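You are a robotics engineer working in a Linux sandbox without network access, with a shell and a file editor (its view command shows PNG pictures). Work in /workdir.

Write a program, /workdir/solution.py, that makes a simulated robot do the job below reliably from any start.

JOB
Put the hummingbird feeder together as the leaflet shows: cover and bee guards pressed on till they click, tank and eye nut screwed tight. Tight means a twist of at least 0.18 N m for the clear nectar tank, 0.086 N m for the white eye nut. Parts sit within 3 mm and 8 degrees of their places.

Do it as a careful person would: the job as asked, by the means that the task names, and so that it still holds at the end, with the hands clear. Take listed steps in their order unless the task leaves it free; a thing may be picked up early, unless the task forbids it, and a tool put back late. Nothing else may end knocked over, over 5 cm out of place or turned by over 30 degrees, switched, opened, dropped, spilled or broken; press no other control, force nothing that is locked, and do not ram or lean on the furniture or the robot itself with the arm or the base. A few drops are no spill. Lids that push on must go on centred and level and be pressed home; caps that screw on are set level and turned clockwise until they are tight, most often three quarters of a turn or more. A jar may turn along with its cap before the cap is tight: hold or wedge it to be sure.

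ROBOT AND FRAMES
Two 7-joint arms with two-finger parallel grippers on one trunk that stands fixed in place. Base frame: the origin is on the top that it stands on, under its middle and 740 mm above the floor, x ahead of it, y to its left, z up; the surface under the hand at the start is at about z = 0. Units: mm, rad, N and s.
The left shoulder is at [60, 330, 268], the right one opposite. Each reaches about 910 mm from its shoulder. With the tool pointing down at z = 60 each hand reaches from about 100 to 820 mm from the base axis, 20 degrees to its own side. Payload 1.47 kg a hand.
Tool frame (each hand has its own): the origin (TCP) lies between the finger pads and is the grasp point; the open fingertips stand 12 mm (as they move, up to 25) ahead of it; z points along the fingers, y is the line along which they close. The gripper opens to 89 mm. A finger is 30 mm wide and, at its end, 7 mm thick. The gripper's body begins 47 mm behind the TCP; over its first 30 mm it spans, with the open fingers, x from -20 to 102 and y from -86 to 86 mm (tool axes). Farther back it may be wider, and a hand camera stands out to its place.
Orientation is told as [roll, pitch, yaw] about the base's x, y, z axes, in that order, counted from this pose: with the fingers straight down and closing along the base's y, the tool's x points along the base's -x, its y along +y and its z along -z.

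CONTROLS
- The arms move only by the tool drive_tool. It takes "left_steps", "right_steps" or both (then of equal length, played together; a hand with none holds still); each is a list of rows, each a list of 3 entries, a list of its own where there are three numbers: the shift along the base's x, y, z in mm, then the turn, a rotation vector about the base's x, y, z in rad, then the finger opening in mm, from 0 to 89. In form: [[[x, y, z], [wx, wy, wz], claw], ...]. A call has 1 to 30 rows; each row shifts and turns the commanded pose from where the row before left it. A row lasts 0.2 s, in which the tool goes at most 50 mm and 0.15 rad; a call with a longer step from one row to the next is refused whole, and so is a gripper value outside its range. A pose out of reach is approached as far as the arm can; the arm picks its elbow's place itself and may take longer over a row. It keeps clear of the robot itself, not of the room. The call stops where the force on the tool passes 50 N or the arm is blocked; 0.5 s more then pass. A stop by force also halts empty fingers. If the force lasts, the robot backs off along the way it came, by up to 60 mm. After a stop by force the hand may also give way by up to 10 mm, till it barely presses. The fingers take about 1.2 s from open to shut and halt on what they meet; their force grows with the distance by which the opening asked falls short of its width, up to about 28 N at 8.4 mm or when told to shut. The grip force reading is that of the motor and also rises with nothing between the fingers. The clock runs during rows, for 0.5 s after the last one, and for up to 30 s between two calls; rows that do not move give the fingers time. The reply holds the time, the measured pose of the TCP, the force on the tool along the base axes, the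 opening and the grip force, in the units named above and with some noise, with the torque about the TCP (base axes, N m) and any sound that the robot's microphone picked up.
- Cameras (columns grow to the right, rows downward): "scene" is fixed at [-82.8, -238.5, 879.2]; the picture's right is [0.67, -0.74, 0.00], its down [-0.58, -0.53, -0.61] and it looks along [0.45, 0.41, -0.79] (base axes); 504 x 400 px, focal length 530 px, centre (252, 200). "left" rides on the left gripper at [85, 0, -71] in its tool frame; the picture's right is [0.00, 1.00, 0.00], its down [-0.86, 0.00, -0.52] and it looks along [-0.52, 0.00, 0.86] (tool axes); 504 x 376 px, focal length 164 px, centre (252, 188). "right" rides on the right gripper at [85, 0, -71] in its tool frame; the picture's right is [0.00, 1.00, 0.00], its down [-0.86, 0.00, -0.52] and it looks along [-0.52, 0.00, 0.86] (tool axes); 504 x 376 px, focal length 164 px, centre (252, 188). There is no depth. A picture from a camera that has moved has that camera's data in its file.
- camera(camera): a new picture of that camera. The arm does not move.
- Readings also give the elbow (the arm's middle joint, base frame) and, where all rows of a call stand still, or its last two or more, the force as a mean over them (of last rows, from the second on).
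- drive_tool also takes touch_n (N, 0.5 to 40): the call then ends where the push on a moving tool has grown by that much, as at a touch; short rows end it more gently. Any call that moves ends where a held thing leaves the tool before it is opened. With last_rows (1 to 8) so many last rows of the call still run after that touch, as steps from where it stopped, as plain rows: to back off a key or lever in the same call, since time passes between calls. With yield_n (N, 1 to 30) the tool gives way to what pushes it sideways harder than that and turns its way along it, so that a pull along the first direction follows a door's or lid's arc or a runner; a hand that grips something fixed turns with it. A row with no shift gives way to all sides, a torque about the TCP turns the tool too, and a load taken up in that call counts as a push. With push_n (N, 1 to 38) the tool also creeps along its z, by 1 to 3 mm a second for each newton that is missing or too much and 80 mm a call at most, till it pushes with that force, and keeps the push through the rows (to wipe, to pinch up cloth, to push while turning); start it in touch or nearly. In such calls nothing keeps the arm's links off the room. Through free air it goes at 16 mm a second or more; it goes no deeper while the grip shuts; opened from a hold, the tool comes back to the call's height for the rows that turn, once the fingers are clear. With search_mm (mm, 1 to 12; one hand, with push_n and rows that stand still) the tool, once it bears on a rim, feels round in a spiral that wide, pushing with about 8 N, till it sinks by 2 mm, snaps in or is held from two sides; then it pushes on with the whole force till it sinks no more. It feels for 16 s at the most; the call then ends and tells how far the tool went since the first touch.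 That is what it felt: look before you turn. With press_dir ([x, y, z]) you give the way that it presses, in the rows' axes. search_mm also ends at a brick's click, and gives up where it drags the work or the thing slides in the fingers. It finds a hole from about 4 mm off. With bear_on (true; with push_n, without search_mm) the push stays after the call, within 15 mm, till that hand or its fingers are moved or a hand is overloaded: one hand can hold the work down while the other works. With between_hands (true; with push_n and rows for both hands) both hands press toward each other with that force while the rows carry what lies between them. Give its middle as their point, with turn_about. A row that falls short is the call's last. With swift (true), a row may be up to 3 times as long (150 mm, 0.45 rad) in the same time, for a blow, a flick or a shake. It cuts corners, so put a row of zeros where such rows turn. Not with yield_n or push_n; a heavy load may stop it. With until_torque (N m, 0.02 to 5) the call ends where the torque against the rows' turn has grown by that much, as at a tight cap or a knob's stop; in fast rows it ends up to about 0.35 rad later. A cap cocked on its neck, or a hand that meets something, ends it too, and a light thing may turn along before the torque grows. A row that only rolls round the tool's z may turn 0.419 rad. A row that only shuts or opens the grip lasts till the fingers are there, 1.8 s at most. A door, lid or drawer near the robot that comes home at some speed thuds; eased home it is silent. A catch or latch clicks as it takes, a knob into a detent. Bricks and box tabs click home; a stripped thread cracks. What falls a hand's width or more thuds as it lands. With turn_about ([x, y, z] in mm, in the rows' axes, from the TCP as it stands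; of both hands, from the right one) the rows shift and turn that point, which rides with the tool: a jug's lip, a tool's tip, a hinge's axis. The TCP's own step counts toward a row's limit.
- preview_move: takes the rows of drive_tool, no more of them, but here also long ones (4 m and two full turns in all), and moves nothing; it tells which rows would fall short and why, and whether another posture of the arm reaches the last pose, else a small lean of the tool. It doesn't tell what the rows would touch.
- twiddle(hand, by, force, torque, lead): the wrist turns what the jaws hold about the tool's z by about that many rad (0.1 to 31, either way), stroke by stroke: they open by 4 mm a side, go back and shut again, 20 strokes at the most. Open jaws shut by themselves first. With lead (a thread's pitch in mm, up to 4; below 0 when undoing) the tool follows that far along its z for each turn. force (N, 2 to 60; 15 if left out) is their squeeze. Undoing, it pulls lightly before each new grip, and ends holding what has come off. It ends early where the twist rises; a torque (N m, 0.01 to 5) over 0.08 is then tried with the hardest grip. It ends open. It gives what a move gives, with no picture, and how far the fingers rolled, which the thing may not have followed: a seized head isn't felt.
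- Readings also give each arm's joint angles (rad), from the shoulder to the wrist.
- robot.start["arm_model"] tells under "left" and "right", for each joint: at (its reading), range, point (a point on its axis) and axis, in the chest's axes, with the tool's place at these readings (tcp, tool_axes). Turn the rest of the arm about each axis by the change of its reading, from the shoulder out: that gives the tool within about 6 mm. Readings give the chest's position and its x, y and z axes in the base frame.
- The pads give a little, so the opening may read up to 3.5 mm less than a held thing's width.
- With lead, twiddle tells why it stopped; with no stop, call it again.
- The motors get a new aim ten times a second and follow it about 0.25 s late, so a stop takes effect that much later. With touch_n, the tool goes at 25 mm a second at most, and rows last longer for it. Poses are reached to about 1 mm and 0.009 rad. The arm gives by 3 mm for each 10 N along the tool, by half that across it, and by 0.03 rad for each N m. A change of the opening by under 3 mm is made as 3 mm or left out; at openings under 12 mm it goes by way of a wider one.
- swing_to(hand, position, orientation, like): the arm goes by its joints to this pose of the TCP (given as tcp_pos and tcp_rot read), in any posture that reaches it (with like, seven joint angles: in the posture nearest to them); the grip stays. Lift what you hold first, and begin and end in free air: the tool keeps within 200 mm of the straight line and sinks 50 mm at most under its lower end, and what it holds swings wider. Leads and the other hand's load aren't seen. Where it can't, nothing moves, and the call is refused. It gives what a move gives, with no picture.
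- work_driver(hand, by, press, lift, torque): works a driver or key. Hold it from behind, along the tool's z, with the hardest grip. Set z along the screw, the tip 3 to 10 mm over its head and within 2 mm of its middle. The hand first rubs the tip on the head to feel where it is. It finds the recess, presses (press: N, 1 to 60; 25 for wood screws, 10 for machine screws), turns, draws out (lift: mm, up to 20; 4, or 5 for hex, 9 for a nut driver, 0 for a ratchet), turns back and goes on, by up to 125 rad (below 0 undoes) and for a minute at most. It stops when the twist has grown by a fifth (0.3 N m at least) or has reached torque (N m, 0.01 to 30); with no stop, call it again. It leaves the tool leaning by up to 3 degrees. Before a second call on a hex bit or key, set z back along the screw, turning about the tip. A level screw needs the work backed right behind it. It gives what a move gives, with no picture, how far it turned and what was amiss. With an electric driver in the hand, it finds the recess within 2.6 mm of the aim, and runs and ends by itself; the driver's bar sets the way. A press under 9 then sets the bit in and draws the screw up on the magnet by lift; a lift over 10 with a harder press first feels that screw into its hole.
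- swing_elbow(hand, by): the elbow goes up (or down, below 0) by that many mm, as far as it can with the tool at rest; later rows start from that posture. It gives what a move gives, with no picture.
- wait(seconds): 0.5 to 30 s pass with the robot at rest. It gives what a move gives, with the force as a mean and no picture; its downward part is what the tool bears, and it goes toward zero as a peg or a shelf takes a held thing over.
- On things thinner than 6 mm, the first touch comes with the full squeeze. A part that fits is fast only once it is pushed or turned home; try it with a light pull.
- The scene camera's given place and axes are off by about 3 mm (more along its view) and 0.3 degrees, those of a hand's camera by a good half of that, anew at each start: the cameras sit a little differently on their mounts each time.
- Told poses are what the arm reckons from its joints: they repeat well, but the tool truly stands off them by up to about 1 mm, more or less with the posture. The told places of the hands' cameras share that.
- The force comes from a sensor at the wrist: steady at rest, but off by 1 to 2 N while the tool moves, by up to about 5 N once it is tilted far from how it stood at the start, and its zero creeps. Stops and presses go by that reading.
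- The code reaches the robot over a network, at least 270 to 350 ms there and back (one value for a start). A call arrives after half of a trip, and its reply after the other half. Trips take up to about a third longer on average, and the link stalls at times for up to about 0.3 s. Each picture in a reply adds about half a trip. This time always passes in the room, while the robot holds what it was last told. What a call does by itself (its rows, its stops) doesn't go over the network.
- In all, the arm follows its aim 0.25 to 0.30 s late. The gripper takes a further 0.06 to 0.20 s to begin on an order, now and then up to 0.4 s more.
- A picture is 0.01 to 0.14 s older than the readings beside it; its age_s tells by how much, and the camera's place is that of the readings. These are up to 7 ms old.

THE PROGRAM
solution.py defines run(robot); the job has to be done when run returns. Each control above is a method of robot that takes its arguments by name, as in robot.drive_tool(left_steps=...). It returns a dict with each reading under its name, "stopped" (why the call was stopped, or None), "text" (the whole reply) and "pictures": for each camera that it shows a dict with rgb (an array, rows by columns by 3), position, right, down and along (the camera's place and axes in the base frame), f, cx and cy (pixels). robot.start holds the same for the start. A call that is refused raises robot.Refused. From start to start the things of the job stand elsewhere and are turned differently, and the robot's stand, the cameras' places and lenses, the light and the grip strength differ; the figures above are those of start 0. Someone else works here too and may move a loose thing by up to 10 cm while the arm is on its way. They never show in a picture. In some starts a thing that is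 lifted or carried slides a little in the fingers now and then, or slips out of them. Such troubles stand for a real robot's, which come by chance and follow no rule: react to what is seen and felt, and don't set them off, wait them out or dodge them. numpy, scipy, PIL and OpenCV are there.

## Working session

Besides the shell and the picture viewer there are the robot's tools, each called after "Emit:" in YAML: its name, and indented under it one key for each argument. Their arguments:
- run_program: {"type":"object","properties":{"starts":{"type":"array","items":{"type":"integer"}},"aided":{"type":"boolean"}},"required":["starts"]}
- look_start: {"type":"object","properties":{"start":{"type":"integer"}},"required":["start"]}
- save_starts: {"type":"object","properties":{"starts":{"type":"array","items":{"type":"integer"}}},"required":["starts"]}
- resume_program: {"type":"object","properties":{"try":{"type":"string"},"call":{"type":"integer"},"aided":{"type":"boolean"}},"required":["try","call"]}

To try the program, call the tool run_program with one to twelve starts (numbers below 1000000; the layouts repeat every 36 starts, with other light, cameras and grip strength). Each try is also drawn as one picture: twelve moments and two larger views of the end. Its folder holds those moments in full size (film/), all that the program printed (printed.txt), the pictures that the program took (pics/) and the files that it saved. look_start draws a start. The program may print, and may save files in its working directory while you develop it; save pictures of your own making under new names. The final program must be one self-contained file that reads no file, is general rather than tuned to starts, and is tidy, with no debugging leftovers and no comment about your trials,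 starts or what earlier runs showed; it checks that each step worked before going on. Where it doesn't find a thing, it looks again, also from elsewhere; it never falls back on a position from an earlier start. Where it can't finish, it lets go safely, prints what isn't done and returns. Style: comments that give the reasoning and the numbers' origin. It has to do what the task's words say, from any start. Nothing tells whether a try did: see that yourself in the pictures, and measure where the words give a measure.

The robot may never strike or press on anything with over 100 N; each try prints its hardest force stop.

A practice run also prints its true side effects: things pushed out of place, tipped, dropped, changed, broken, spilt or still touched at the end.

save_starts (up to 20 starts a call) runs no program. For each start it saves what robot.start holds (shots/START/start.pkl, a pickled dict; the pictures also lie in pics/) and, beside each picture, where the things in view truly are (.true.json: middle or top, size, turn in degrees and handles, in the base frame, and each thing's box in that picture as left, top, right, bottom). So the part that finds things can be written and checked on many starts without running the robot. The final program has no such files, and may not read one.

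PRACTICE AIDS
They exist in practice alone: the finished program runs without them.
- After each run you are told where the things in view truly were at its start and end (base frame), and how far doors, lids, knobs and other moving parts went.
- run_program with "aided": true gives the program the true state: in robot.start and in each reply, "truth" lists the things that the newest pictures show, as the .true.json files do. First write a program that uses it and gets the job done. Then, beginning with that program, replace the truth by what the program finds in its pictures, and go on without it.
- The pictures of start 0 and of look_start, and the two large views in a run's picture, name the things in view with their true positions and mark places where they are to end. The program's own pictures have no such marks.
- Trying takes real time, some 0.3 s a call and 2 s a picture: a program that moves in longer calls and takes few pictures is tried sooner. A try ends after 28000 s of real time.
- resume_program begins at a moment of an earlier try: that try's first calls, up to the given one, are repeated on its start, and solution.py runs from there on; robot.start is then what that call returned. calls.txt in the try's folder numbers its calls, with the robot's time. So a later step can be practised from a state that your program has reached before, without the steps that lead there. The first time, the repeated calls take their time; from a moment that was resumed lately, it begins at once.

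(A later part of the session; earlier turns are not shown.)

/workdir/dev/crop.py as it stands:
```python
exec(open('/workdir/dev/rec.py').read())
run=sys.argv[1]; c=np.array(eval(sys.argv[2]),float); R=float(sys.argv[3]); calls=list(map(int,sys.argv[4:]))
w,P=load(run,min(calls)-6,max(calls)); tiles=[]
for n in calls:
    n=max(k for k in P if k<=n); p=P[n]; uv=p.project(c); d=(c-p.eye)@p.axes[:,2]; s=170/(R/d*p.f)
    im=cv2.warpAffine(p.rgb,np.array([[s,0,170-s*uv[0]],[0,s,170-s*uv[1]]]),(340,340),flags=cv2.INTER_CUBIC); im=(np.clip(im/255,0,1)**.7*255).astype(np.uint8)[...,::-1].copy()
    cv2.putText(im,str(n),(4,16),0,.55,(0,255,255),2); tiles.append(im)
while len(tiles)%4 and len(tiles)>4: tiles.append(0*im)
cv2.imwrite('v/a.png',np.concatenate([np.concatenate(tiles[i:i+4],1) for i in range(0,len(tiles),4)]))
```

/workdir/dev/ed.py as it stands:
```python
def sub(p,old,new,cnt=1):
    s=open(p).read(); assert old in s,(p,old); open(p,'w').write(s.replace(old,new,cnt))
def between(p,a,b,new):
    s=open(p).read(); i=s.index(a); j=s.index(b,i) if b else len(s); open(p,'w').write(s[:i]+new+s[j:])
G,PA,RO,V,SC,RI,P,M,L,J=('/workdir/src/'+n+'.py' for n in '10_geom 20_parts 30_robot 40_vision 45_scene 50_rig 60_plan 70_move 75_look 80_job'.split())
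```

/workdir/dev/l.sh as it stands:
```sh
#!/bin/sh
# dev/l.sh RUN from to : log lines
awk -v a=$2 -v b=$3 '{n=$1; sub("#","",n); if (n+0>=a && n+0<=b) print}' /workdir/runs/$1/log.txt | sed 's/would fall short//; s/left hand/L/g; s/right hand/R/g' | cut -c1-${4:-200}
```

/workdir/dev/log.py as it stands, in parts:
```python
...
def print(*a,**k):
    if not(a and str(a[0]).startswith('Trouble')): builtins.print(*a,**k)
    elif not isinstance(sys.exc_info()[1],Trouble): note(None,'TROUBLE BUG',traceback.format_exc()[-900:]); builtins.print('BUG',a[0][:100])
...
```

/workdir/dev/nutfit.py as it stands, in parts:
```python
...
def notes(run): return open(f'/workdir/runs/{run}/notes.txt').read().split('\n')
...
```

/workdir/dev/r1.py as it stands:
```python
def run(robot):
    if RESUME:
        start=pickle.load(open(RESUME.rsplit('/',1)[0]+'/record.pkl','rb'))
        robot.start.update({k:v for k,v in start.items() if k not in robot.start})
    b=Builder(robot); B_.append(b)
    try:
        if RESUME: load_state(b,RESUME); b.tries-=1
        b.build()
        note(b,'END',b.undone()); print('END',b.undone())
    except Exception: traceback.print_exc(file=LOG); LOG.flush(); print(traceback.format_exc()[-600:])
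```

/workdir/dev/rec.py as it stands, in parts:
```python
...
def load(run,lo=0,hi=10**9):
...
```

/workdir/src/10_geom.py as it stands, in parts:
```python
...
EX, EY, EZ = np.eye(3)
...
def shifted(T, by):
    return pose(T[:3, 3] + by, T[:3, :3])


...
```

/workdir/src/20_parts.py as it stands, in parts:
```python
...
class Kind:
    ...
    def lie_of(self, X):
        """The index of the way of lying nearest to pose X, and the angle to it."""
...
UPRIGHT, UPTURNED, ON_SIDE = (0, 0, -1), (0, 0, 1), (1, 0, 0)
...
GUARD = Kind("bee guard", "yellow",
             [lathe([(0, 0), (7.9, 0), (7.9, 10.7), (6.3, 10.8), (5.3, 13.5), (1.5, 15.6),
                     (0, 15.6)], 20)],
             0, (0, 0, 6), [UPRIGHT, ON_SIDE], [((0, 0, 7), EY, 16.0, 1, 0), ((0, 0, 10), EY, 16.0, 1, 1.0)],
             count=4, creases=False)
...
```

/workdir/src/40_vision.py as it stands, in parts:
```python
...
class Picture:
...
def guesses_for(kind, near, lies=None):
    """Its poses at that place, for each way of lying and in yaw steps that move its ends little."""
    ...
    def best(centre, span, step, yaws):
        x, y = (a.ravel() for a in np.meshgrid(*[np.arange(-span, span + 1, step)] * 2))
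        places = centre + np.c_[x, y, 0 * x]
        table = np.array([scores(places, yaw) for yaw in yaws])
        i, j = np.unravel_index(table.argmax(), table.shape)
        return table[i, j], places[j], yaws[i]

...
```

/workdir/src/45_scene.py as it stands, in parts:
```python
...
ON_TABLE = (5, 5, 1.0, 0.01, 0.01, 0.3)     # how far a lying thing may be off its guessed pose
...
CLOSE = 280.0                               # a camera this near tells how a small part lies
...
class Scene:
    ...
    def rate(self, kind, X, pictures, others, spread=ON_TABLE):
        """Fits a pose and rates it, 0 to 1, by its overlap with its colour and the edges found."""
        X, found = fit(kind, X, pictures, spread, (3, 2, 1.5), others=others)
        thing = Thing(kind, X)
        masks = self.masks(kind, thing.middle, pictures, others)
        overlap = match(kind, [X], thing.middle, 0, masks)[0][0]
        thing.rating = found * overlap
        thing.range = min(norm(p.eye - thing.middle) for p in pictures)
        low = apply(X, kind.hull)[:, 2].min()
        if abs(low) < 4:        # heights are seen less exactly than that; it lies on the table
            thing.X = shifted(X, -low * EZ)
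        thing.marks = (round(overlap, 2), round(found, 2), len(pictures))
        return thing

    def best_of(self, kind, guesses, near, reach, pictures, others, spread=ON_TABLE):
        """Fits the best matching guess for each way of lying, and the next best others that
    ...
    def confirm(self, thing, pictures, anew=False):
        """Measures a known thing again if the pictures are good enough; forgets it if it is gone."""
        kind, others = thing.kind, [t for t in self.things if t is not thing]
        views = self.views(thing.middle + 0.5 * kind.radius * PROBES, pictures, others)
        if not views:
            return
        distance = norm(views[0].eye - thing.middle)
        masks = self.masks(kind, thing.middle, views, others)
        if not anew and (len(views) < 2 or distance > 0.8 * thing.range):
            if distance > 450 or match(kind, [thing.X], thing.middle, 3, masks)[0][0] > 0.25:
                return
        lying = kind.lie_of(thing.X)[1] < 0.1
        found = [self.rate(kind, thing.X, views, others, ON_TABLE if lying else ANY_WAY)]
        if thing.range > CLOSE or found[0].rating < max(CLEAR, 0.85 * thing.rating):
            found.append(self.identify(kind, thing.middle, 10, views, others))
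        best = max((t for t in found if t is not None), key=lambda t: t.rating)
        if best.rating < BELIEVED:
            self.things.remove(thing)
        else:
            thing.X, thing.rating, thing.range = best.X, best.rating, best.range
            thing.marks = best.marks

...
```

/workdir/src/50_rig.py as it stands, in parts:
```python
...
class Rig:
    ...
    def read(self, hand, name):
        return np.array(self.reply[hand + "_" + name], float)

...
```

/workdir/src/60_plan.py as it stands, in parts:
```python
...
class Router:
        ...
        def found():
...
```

View /workdir/v/a.png

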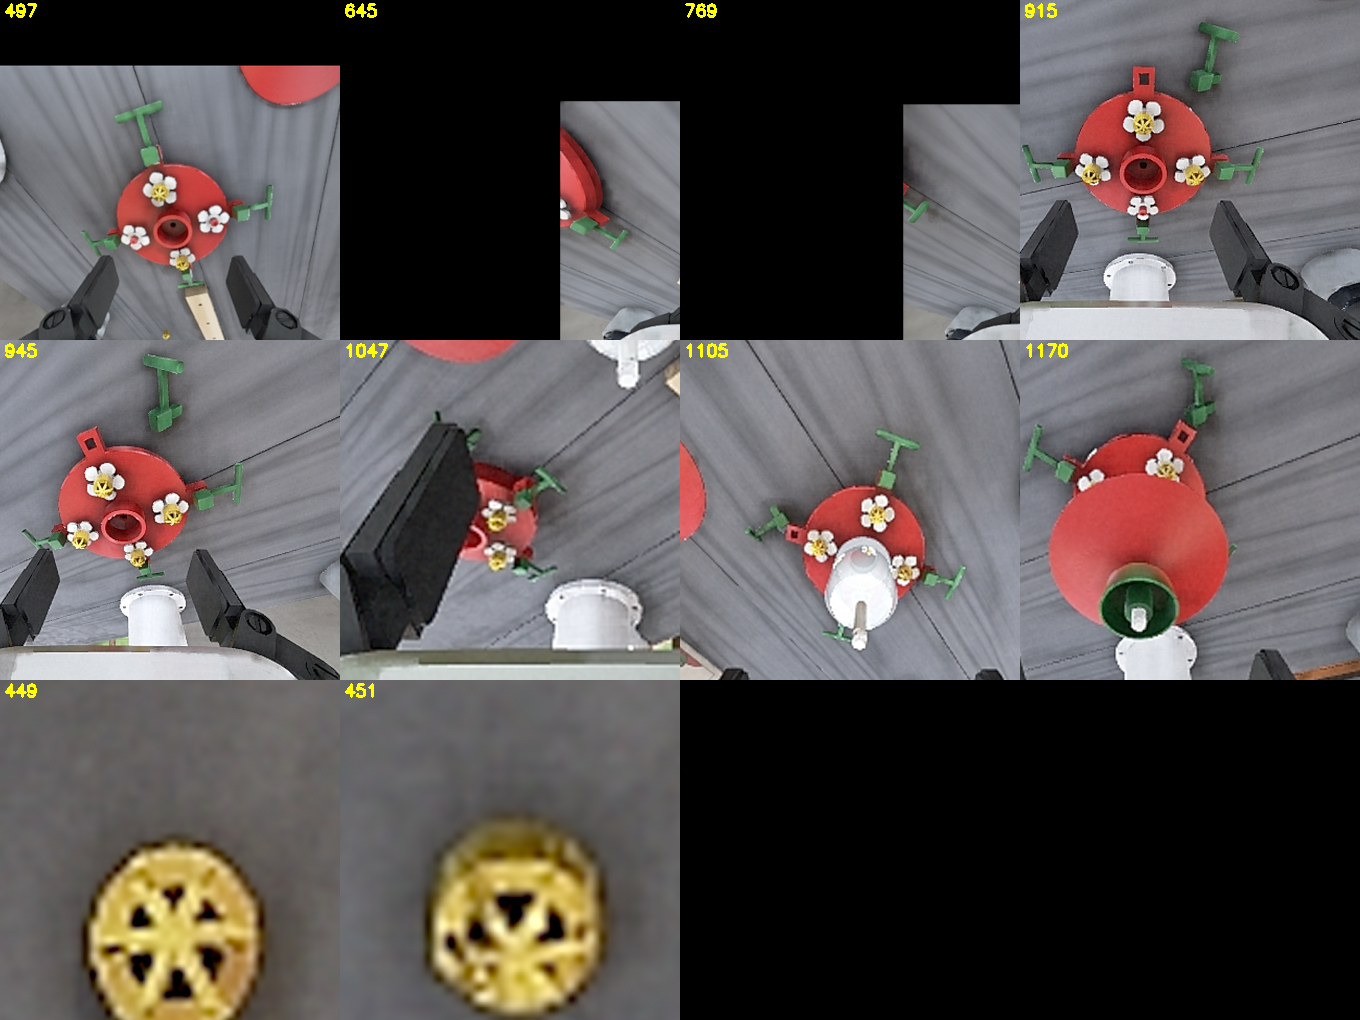

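```bash
cd /workdir && python3 dev/crop.py 034_start4 "(285,230,25)" 150 731 744 757 765 787 792 797 818; dev/l.sh 034_start4 755 800 170 | grep -v " pre \| cam \|held\|inspect\|swi " | head -36
```

```text
756 dri r 2  p [292.7, 248.8, 110.8] r [-0.   -0.   -3.04] F [-0.3, 0.3, 0.1] Tz 0.0 op 14.5 sw 7 q7 1.169 
#757 1718s feeder covered basin [292.7 254.   12.8] yaw 170.1 tilt 0.1 0.15
#757 1719s feeder again [295.8 259.4  16.1] yaw 170.6 tilt 0.3 0.87
758 dri r 2  p [340.3, 251.5, 81.8] r [ 0.    0.01 -3.04] F [-0.1, 0.5, -0.1] Tz -0.01 op 14.5 sw 7 q7 1.105 
759 dri r 1  p [340.9, 252.1, 80.8] r [ 0.   -0.   -3.05] F [-0.2, 0.3, -0.3] Tz -0.01 op 14.5 sw 7 q7 1.105 
760 dri r 17 {'touch_n': 7} p [341.6, 252.2, 79.7] r [ 0.    0.   -3.05] F [-0.1, 0.6, 0.3] Tz 0.0 op 14.5 sw 7 q7 1.103 ['stopped in row 6 (R): touch']
#760 1725s touch bee guard [ 0.47  0.34 13.3 ]
761 dri r 3 {'push_n': 9, 'search_mm': 3} p [342.4, 249.3, 79.1] r [-0.01  0.01 -3.06] F [2.2, 2.0, 7.8] Tz -0.01 op 14.5 sw 7 q7 1.119 ['the right tool went since the fi
762 dri r 1  p [340.1, 247.1, 77.4] r [-0.   -0.   -3.05] F [0.8, 0.1, 2.9] Tz -0.01 op 14.5 sw 7 q7 1.103 
763 dri r 15 {'touch_n': 7} p [339.4, 247.4, 76.9] r [-0.   -0.   -3.05] F [0.1, 0.3, 0.0] Tz -0.01 op 14.5 sw 7 q7 1.103 ['stopped in row 5 (R): touch']
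#763 1779s after search [-1.73 -4.46 10.5 ]
764 dri r 6  p [339.6, 247.5, 84.5] r [-0.01 -0.   -3.05] F [0.0, 0.6, 0.0] Tz -0.01 op 14.5 sw 7 q7 1.101 
#764 1781s pull -0.30
766 dri r 11  p [320.6, -60.1, 86.8] r [ 0.    0.01 -2.36] F [0.0, 0.4, 0.0] Tz -0.01 op 14.5 sw -1 q7 0.003 
768 dri r 2  p [379.4, 0.3, 87.6] r [ 0.   -0.01 -2.35] F [-0.2, 0.6, -0.1] Tz -0.01 op 14.5 sw 3 q7 0.065 
770 dri r 2  p [380.1, -0.4, 39.5] r [ 0.    0.   -2.35] F [0.0, 0.3, 0.0] Tz -0.01 op 14.5 sw 4 q7 0.105 
771 dri r 12 {'touch_n': 3} p [379.5, -0.2, 31.9] r [ 0.    0.   -2.35] F [-0.1, 0.4, 0.5] Tz 0.0 op 14.5 sw 4 q7 0.112 ['stopped in row 8 (R): touch']
772 dri r 1  p [379.6, -0.1, 31.8] r [ 0.    0.   -2.35] F [-0.1, 0.5, -0.1] Tz 0.0 op 27.7 sw 4 q7 0.112 
773 dri r 2  p [379.6, -0.3, 51.6] r [ 0.    0.   -2.35] F [-0.1, 0.4, -0.3] Tz -0.01 op 27.7 sw 3 q7 0.096 
#773 1794s ===== bee guard try 6
#773 1797s plan bee guard [379.6  -0.2   4.7] yaw -134.9 tilt 0.3 right Seat cost 0.87 w 16.0 lean 0>0 to [341. 252.  39.]
774 dri r 3  p [320.0, -60.5, 74.9] r [ 0.    0.01 -2.35] F [-0.2, 0.4, -0.1] Tz 0.0 op 88.8 sw -1 q7 0.007 
776 dri r 2  p [379.2, -0.7, 75.0] r [ 0.01 -0.   -2.35] F [0.0, 0.3, 0.0] Tz 0.0 op 88.8 sw 3 q7 0.082 
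#777 1803s plan bee guard [380.6  -0.2   5.4] yaw -135.9 tilt 0.1 right Seat cost 0.87 w 16.0 lean 0>0 to [341. 252.  39.]
778 dri r 1  p [378.2, -0.6, 75.0] r [ 0.01 -0.   -2.35] F [-0.2, 0.6, 0.0] Tz -0.01 op 28.1 sw 3 q7 0.084 
779 dri r 1  p [380.7, -0.2, 53.3] r [ 0.    0.01 -2.37] F [0.0, 0.4, -0.1] Tz 0.0 op 28.1 sw 4 q7 0.112 
781 dri r 1  p [380.9, -0.4, 50.9] r [ 0.    0.01 -2.37] F [-0.1, 0.5, -0.2] Tz -0.01 op 28.1 sw 4 q7 0.115 
782 dri r 1  p [380.1, 0.5, 52.1] r [-0.   -0.01 -2.37] F [0.1, 0.5, -0.1] Tz 0.0 op 28.1 sw 4 q7 0.108 
783 dri r 1  p [380.1, -1.2, 51.8] r [ 0.    0.01 -2.37] F [0.1, 0.7, 0.0] Tz -0.01 op 28.1 sw 4 q7 0.112 
784 dri r 1  p [380.7, -0.0, 51.7] r [ 0.01 -0.   -2.37] F [-0.2, 0.4, 0.0] Tz -0.01 op 28.1 sw 4 q7 0.119 
785 dri r 5 {'touch_n': 5} p [380.7, 0.0, 31.6] r [ 0.    0.   -2.37] F [0.2, 0.3, 0.1] Tz 0.0 op 28.1 sw 4 q7 0.133 
786 dri r 1  p [380.5, 0.0, 31.6] r [ 0.    0.   -2.37] F [0.2, 0.3, 0.2] Tz 0.0 op 14.5 sw 4 q7 0.133 
787 dri r 3  p [381.1, -0.6, 54.6] r [-0.01  0.   -2.37] F [-0.1, 0.4, -0.4] Tz -0.01 op 14.5 sw 4 q7 0.098 
#789 1816s TROUBLE the bee guard has slipped out
791 dri r 17  p [392.6, 59.1, 139.2] r [-0.   -0.   -0.61] F [-0.2, 0.4, -0.2] Tz -0.01 op 88.8 sw 9 q7 -1.536 
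793 dri r 2  p [323.0, 107.4, 140.3] r [-0.   -0.   -0.62] F [0.1, 0.2, 0.1] Tz -0.01 op 88.8 sw 9 q7 -1.349 
```

View /workdir/v/a.png

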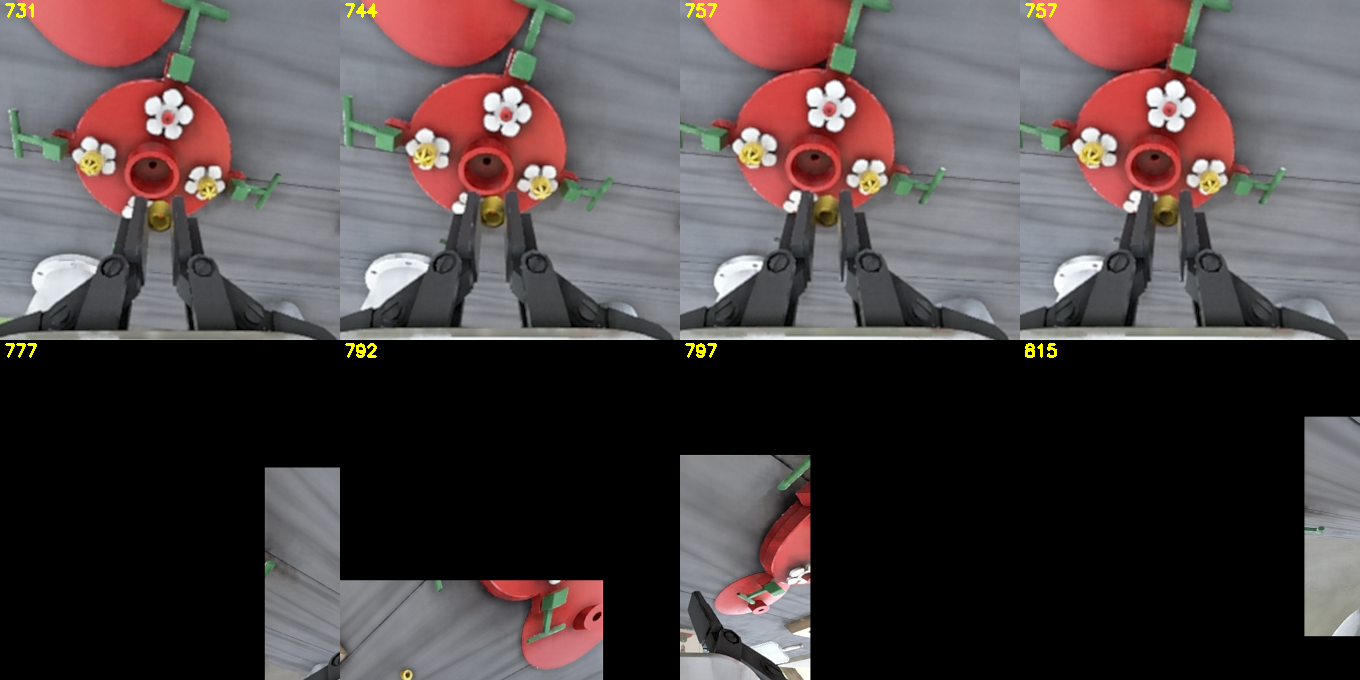

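```bash
cd /workdir && cat > /tmp/e.py <<'EOF'
exec(open('dev/ed.py').read())
sub(PA,"0, (0, 0, 6), [UPRIGHT, ON_SIDE], [((0, 0, 7), EY, 16.0, 1, 0)","0, (0, 0, 6), [UPRIGHT, ON_SIDE, UPTURNED], [((0, 0, 7), EY, 16.0, 1, 0)")
sub(SC,"if thing.range > CLOSE or found[0].rating <","if anew or thing.range > CLOSE or found[0].rating <")
sub(SC,'''            thing.X = shifted(X, -low * EZ)
''','''            thing.X = shifted(X, -low * EZ)
        if low > 2.5 and spread is ON_TABLE:        # it can hardly float, so it may lie otherwise
            thing.rating -= 0.05
''')
EOF
python3 /tmp/e.py; cat > dev/t3.py <<'EOF'
exec(open('/workdir/dev/rec.py').read())
import re
# every guard inspection: rating of each lie
k=GUARD
for d in sorted(sum((glob.glob(f'/workdir/runs/{a}*') for a in sys.argv[1:]),[])):
    L=re.findall(r'#(\d+) \d+s inspect bee guard True \[(.*?)\] yaw \S+ tilt (\S+)',open(d+'/notes.txt').read())
    if not L: continue
    w,P=load(d.split('/')[-1],int(L[0][0])-8,int(L[-1][0])); S=w.scene
    for n,p,t in L:
        n=int(n); pics=[P[i] for i in sorted(i for i in P if n-8<=i<=n)[-2:]]; p=np.array(p.split(),float); near=np.r_[p[:2],7.8]
        f=S.best_of(k,guesses_for(k,near),near,12,pics,[]); best={}
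        for x in sorted(f,key=lambda x:x.rating): best[k.lie_of(x.X)[0]]=x
        top=sorted(f,key=lambda x:-x.rating)
        print(d[-7:],n,'t'+t.split('.')[0],'->',k.lie_of(top[0].X)[0],' '.join(f'{k.lie_of(x.X)[0]}:{x.rating:.2f}' for x in top),end=' | ',flush=True)
    print()
EOF
python3 dev/t3.py 034 033_start6 033_start33
```

```text
start33 429 t0 -> 2 2:0.87 0:0.87 1:0.71 1:0.69 | start33 455 t0 -> 0 0:0.87 2:0.86 1:0.63 1:0.61 | start33 487 t0 -> 2 2:0.89 0:0.88 1:0.70 1:0.59 | start33 531 t0 -> 2 2:0.88 0:0.88 1:0.77 1:0.70 | start33 552 t88 -> 1 1:0.78 2:0.72 0:0.69 1:0.58 | start33 583 t0 -> 2 2:0.86 0:0.85 1:0.70 1:0.56 | 
_start6 378 t0 -> 2 2:0.87 0:0.86 1:0.71 1:0.64 | _start6 408 t0 -> 2 2:0.85 0:0.84 1:0.72 1:0.71 | _start6 458 t0 -> 2 2:0.84 0:0.81 1:0.65 1:0.59 | _start6 490 t0 -> 2 2:0.89 0:0.88 1:0.72 1:0.67 | 
start13 376 t0 -> 2 2:0.83 0:0.81 1:0.57 1:0.53 | start13 406 t0 -> 2 2:0.85 0:0.84 1:0.62 1:0.58 | start13 453 t0 -> 0 0:0.77 2:0.75 1:0.62 1:0.62 | start13 490 t0 -> 0 0:0.83 1:0.64 1:0.61 2:0.56 | 
start16 349 t0 -> 2 2:0.76 0:0.76 1:0.62 1:0.58 | start16 384 t0 -> 0 0:0.86 2:0.86 1:0.67 1:0.65 | start16 415 t0 -> 2 2:0.79 0:0.78 1:0.60 1:0.57 | start16 443 t0 -> 0 0:0.85 2:0.85 1:0.65 1:0.63 | 
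start19 643 t0 -> 0 0:0.87 2:0.86 1:0.71 1:0.67 | start19 674 t0 -> 0 0:0.85 2:0.83 1:0.75 1:0.73 | start19 709 t0 -> 2 2:0.89 0:0.89 1:0.67 1:0.65 | start19 741 t1 -> 2 2:0.85 0:0.83 1:0.66 1:0.65 | 
_start2 379 t0 -> 2 2:0.86 0:0.85 1:0.63 1:0.55 | _start2 408 t0 -> 2 2:0.83 0:0.81 1:0.59 1:0.57 | _start2 451 t90 -> 2 2:0.86 0:0.85 1:0.64 1:0.62 | _start2 483 t37 -> 1 1:0.51 2:0.48 1:0.42 0:0.40 | _start2 532 t0 -> 2 2:0.86 0:0.80 1:0.69 1:0.68 | _start2 594 t0 -> 2 2:0.84 0:0.78 1:0.68 1:0.65 | _start2 655 t0 -> 2 2:0.86 0:0.81 1:0.67 1:0.62 | _start2 714 t0 -> 2 2:0.84 0:0.77 1:0.65 1:0.60 | _start2 778 t0 -> 2 2:0.87 0:0.80 1:0.70 1:0.61 | _start2 842 t0 -> 2 2:0.84 0:0.77 1:0.67 1:0.53 | _start2 903 t0 -> 2 2:0.86 0:0.79 1:0.71 1:0.65 | _start2 961 t0 -> 2 2:0.85 0:0.80 1:0.68 1:0.60 | 
start21 369 t90 -> 0 0:0.90 2:0.90 1:0.74 1:0.68 | start21 395 t0 -> 2 2:0.88 0:0.88 1:0.68 1:0.65 | start21 441 t0 -> 2 2:0.87 0:0.87 1:0.78 1:0.77 | start21 484 t0 -> 0 0:0.90 2:0.89 1:0.77 1:0.75 | start21 512 t90 -> 1 1:0.70 2:0.69 1:0.64 0:0.61 | start21 543 t179 -> 2 2:0.84 0:0.77 1:0.61 1:0.50 | start21 580 t89 -> 1 1:0.82 0:0.81 2:0.80 1:0.69 | start21 606 t0 -> 0 0:0.75 2:0.74 1:0.64 1:0.60 | 
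_start4 422 t0 -> 0 0:0.84 2:0.82 1:0.62 1:0.61 | _start4 462 t0 -> 2 2:0.91 0:0.90 1:0.72 1:0.64 | _start4 502 t89 -> 0 0:0.82 2:0.82 1:0.59 1:0.57 | _start4 528 t3 -> 2 2:0.77 1:0.72 0:0.68 1:0.47 | _start4 594 t0 -> 2 2:0.89 0:0.83 1:0.73 1:0.69 | _start4 654 t0 -> 2 2:0.91 0:0.84 1:0.67 1:0.60 | _start4 720 t0 -> 2 2:0.89 0:0.82 1:0.71 1:0.59 | _start4 777 t0 -> 2 2:0.88 0:0.80 1:0.69 1:0.63 | _start4 799 t90 -> 1 1:0.54 2:0.51 0:0.48 1:0.44 | _start4 828 t89 -> 1 1:0.83 1:0.63 2:0.60 0:0.57 | _start4 882 t0 -> 2 2:0.82 0:0.80 1:0.59 1:0.56 | _start4 920 t0 -> 0 0:0.84 2:0.84 1:0.59 1:0.59 | 
_start9 394 t0 -> 2 2:0.85 0:0.83 1:0.69 1:0.61 | _start9 437 t0 -> 2 2:0.86 0:0.85 1:0.67 1:0.53 | _start9 464 t0 -> 0 0:0.88 2:0.87 1:0.66 1:0.65 | _start9 496 t0 -> 2 2:0.91 0:0.83 1:0.68 1:0.68 | 
```

```bash
cd /workdir && wc -l src/*.py && cat mk.sh
```

```text
   194 src/10_geom.py
   193 src/20_parts.py
   222 src/30_robot.py
   368 src/40_vision.py
   262 src/45_scene.py
   101 src/50_rig.py
   424 src/60_plan.py
   158 src/70_move.py
   195 src/75_look.py
   653 src/80_job.py
     7 src/90_run.py
  2777 total
#!/bin/sh
# ./mk.sh [runs/NNN_startS/state_CALL.pkl]   (dev build with logging)
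cd /workdir && (cat src/[1-8]*.py dev/log.py; if [ -n "$1" ]; then echo "RESUME='/workdir/$1'"; else echo "RESUME=None"; fi; cat dev/r1.py) > solution.py && python3 -m py_compile solution.py
```

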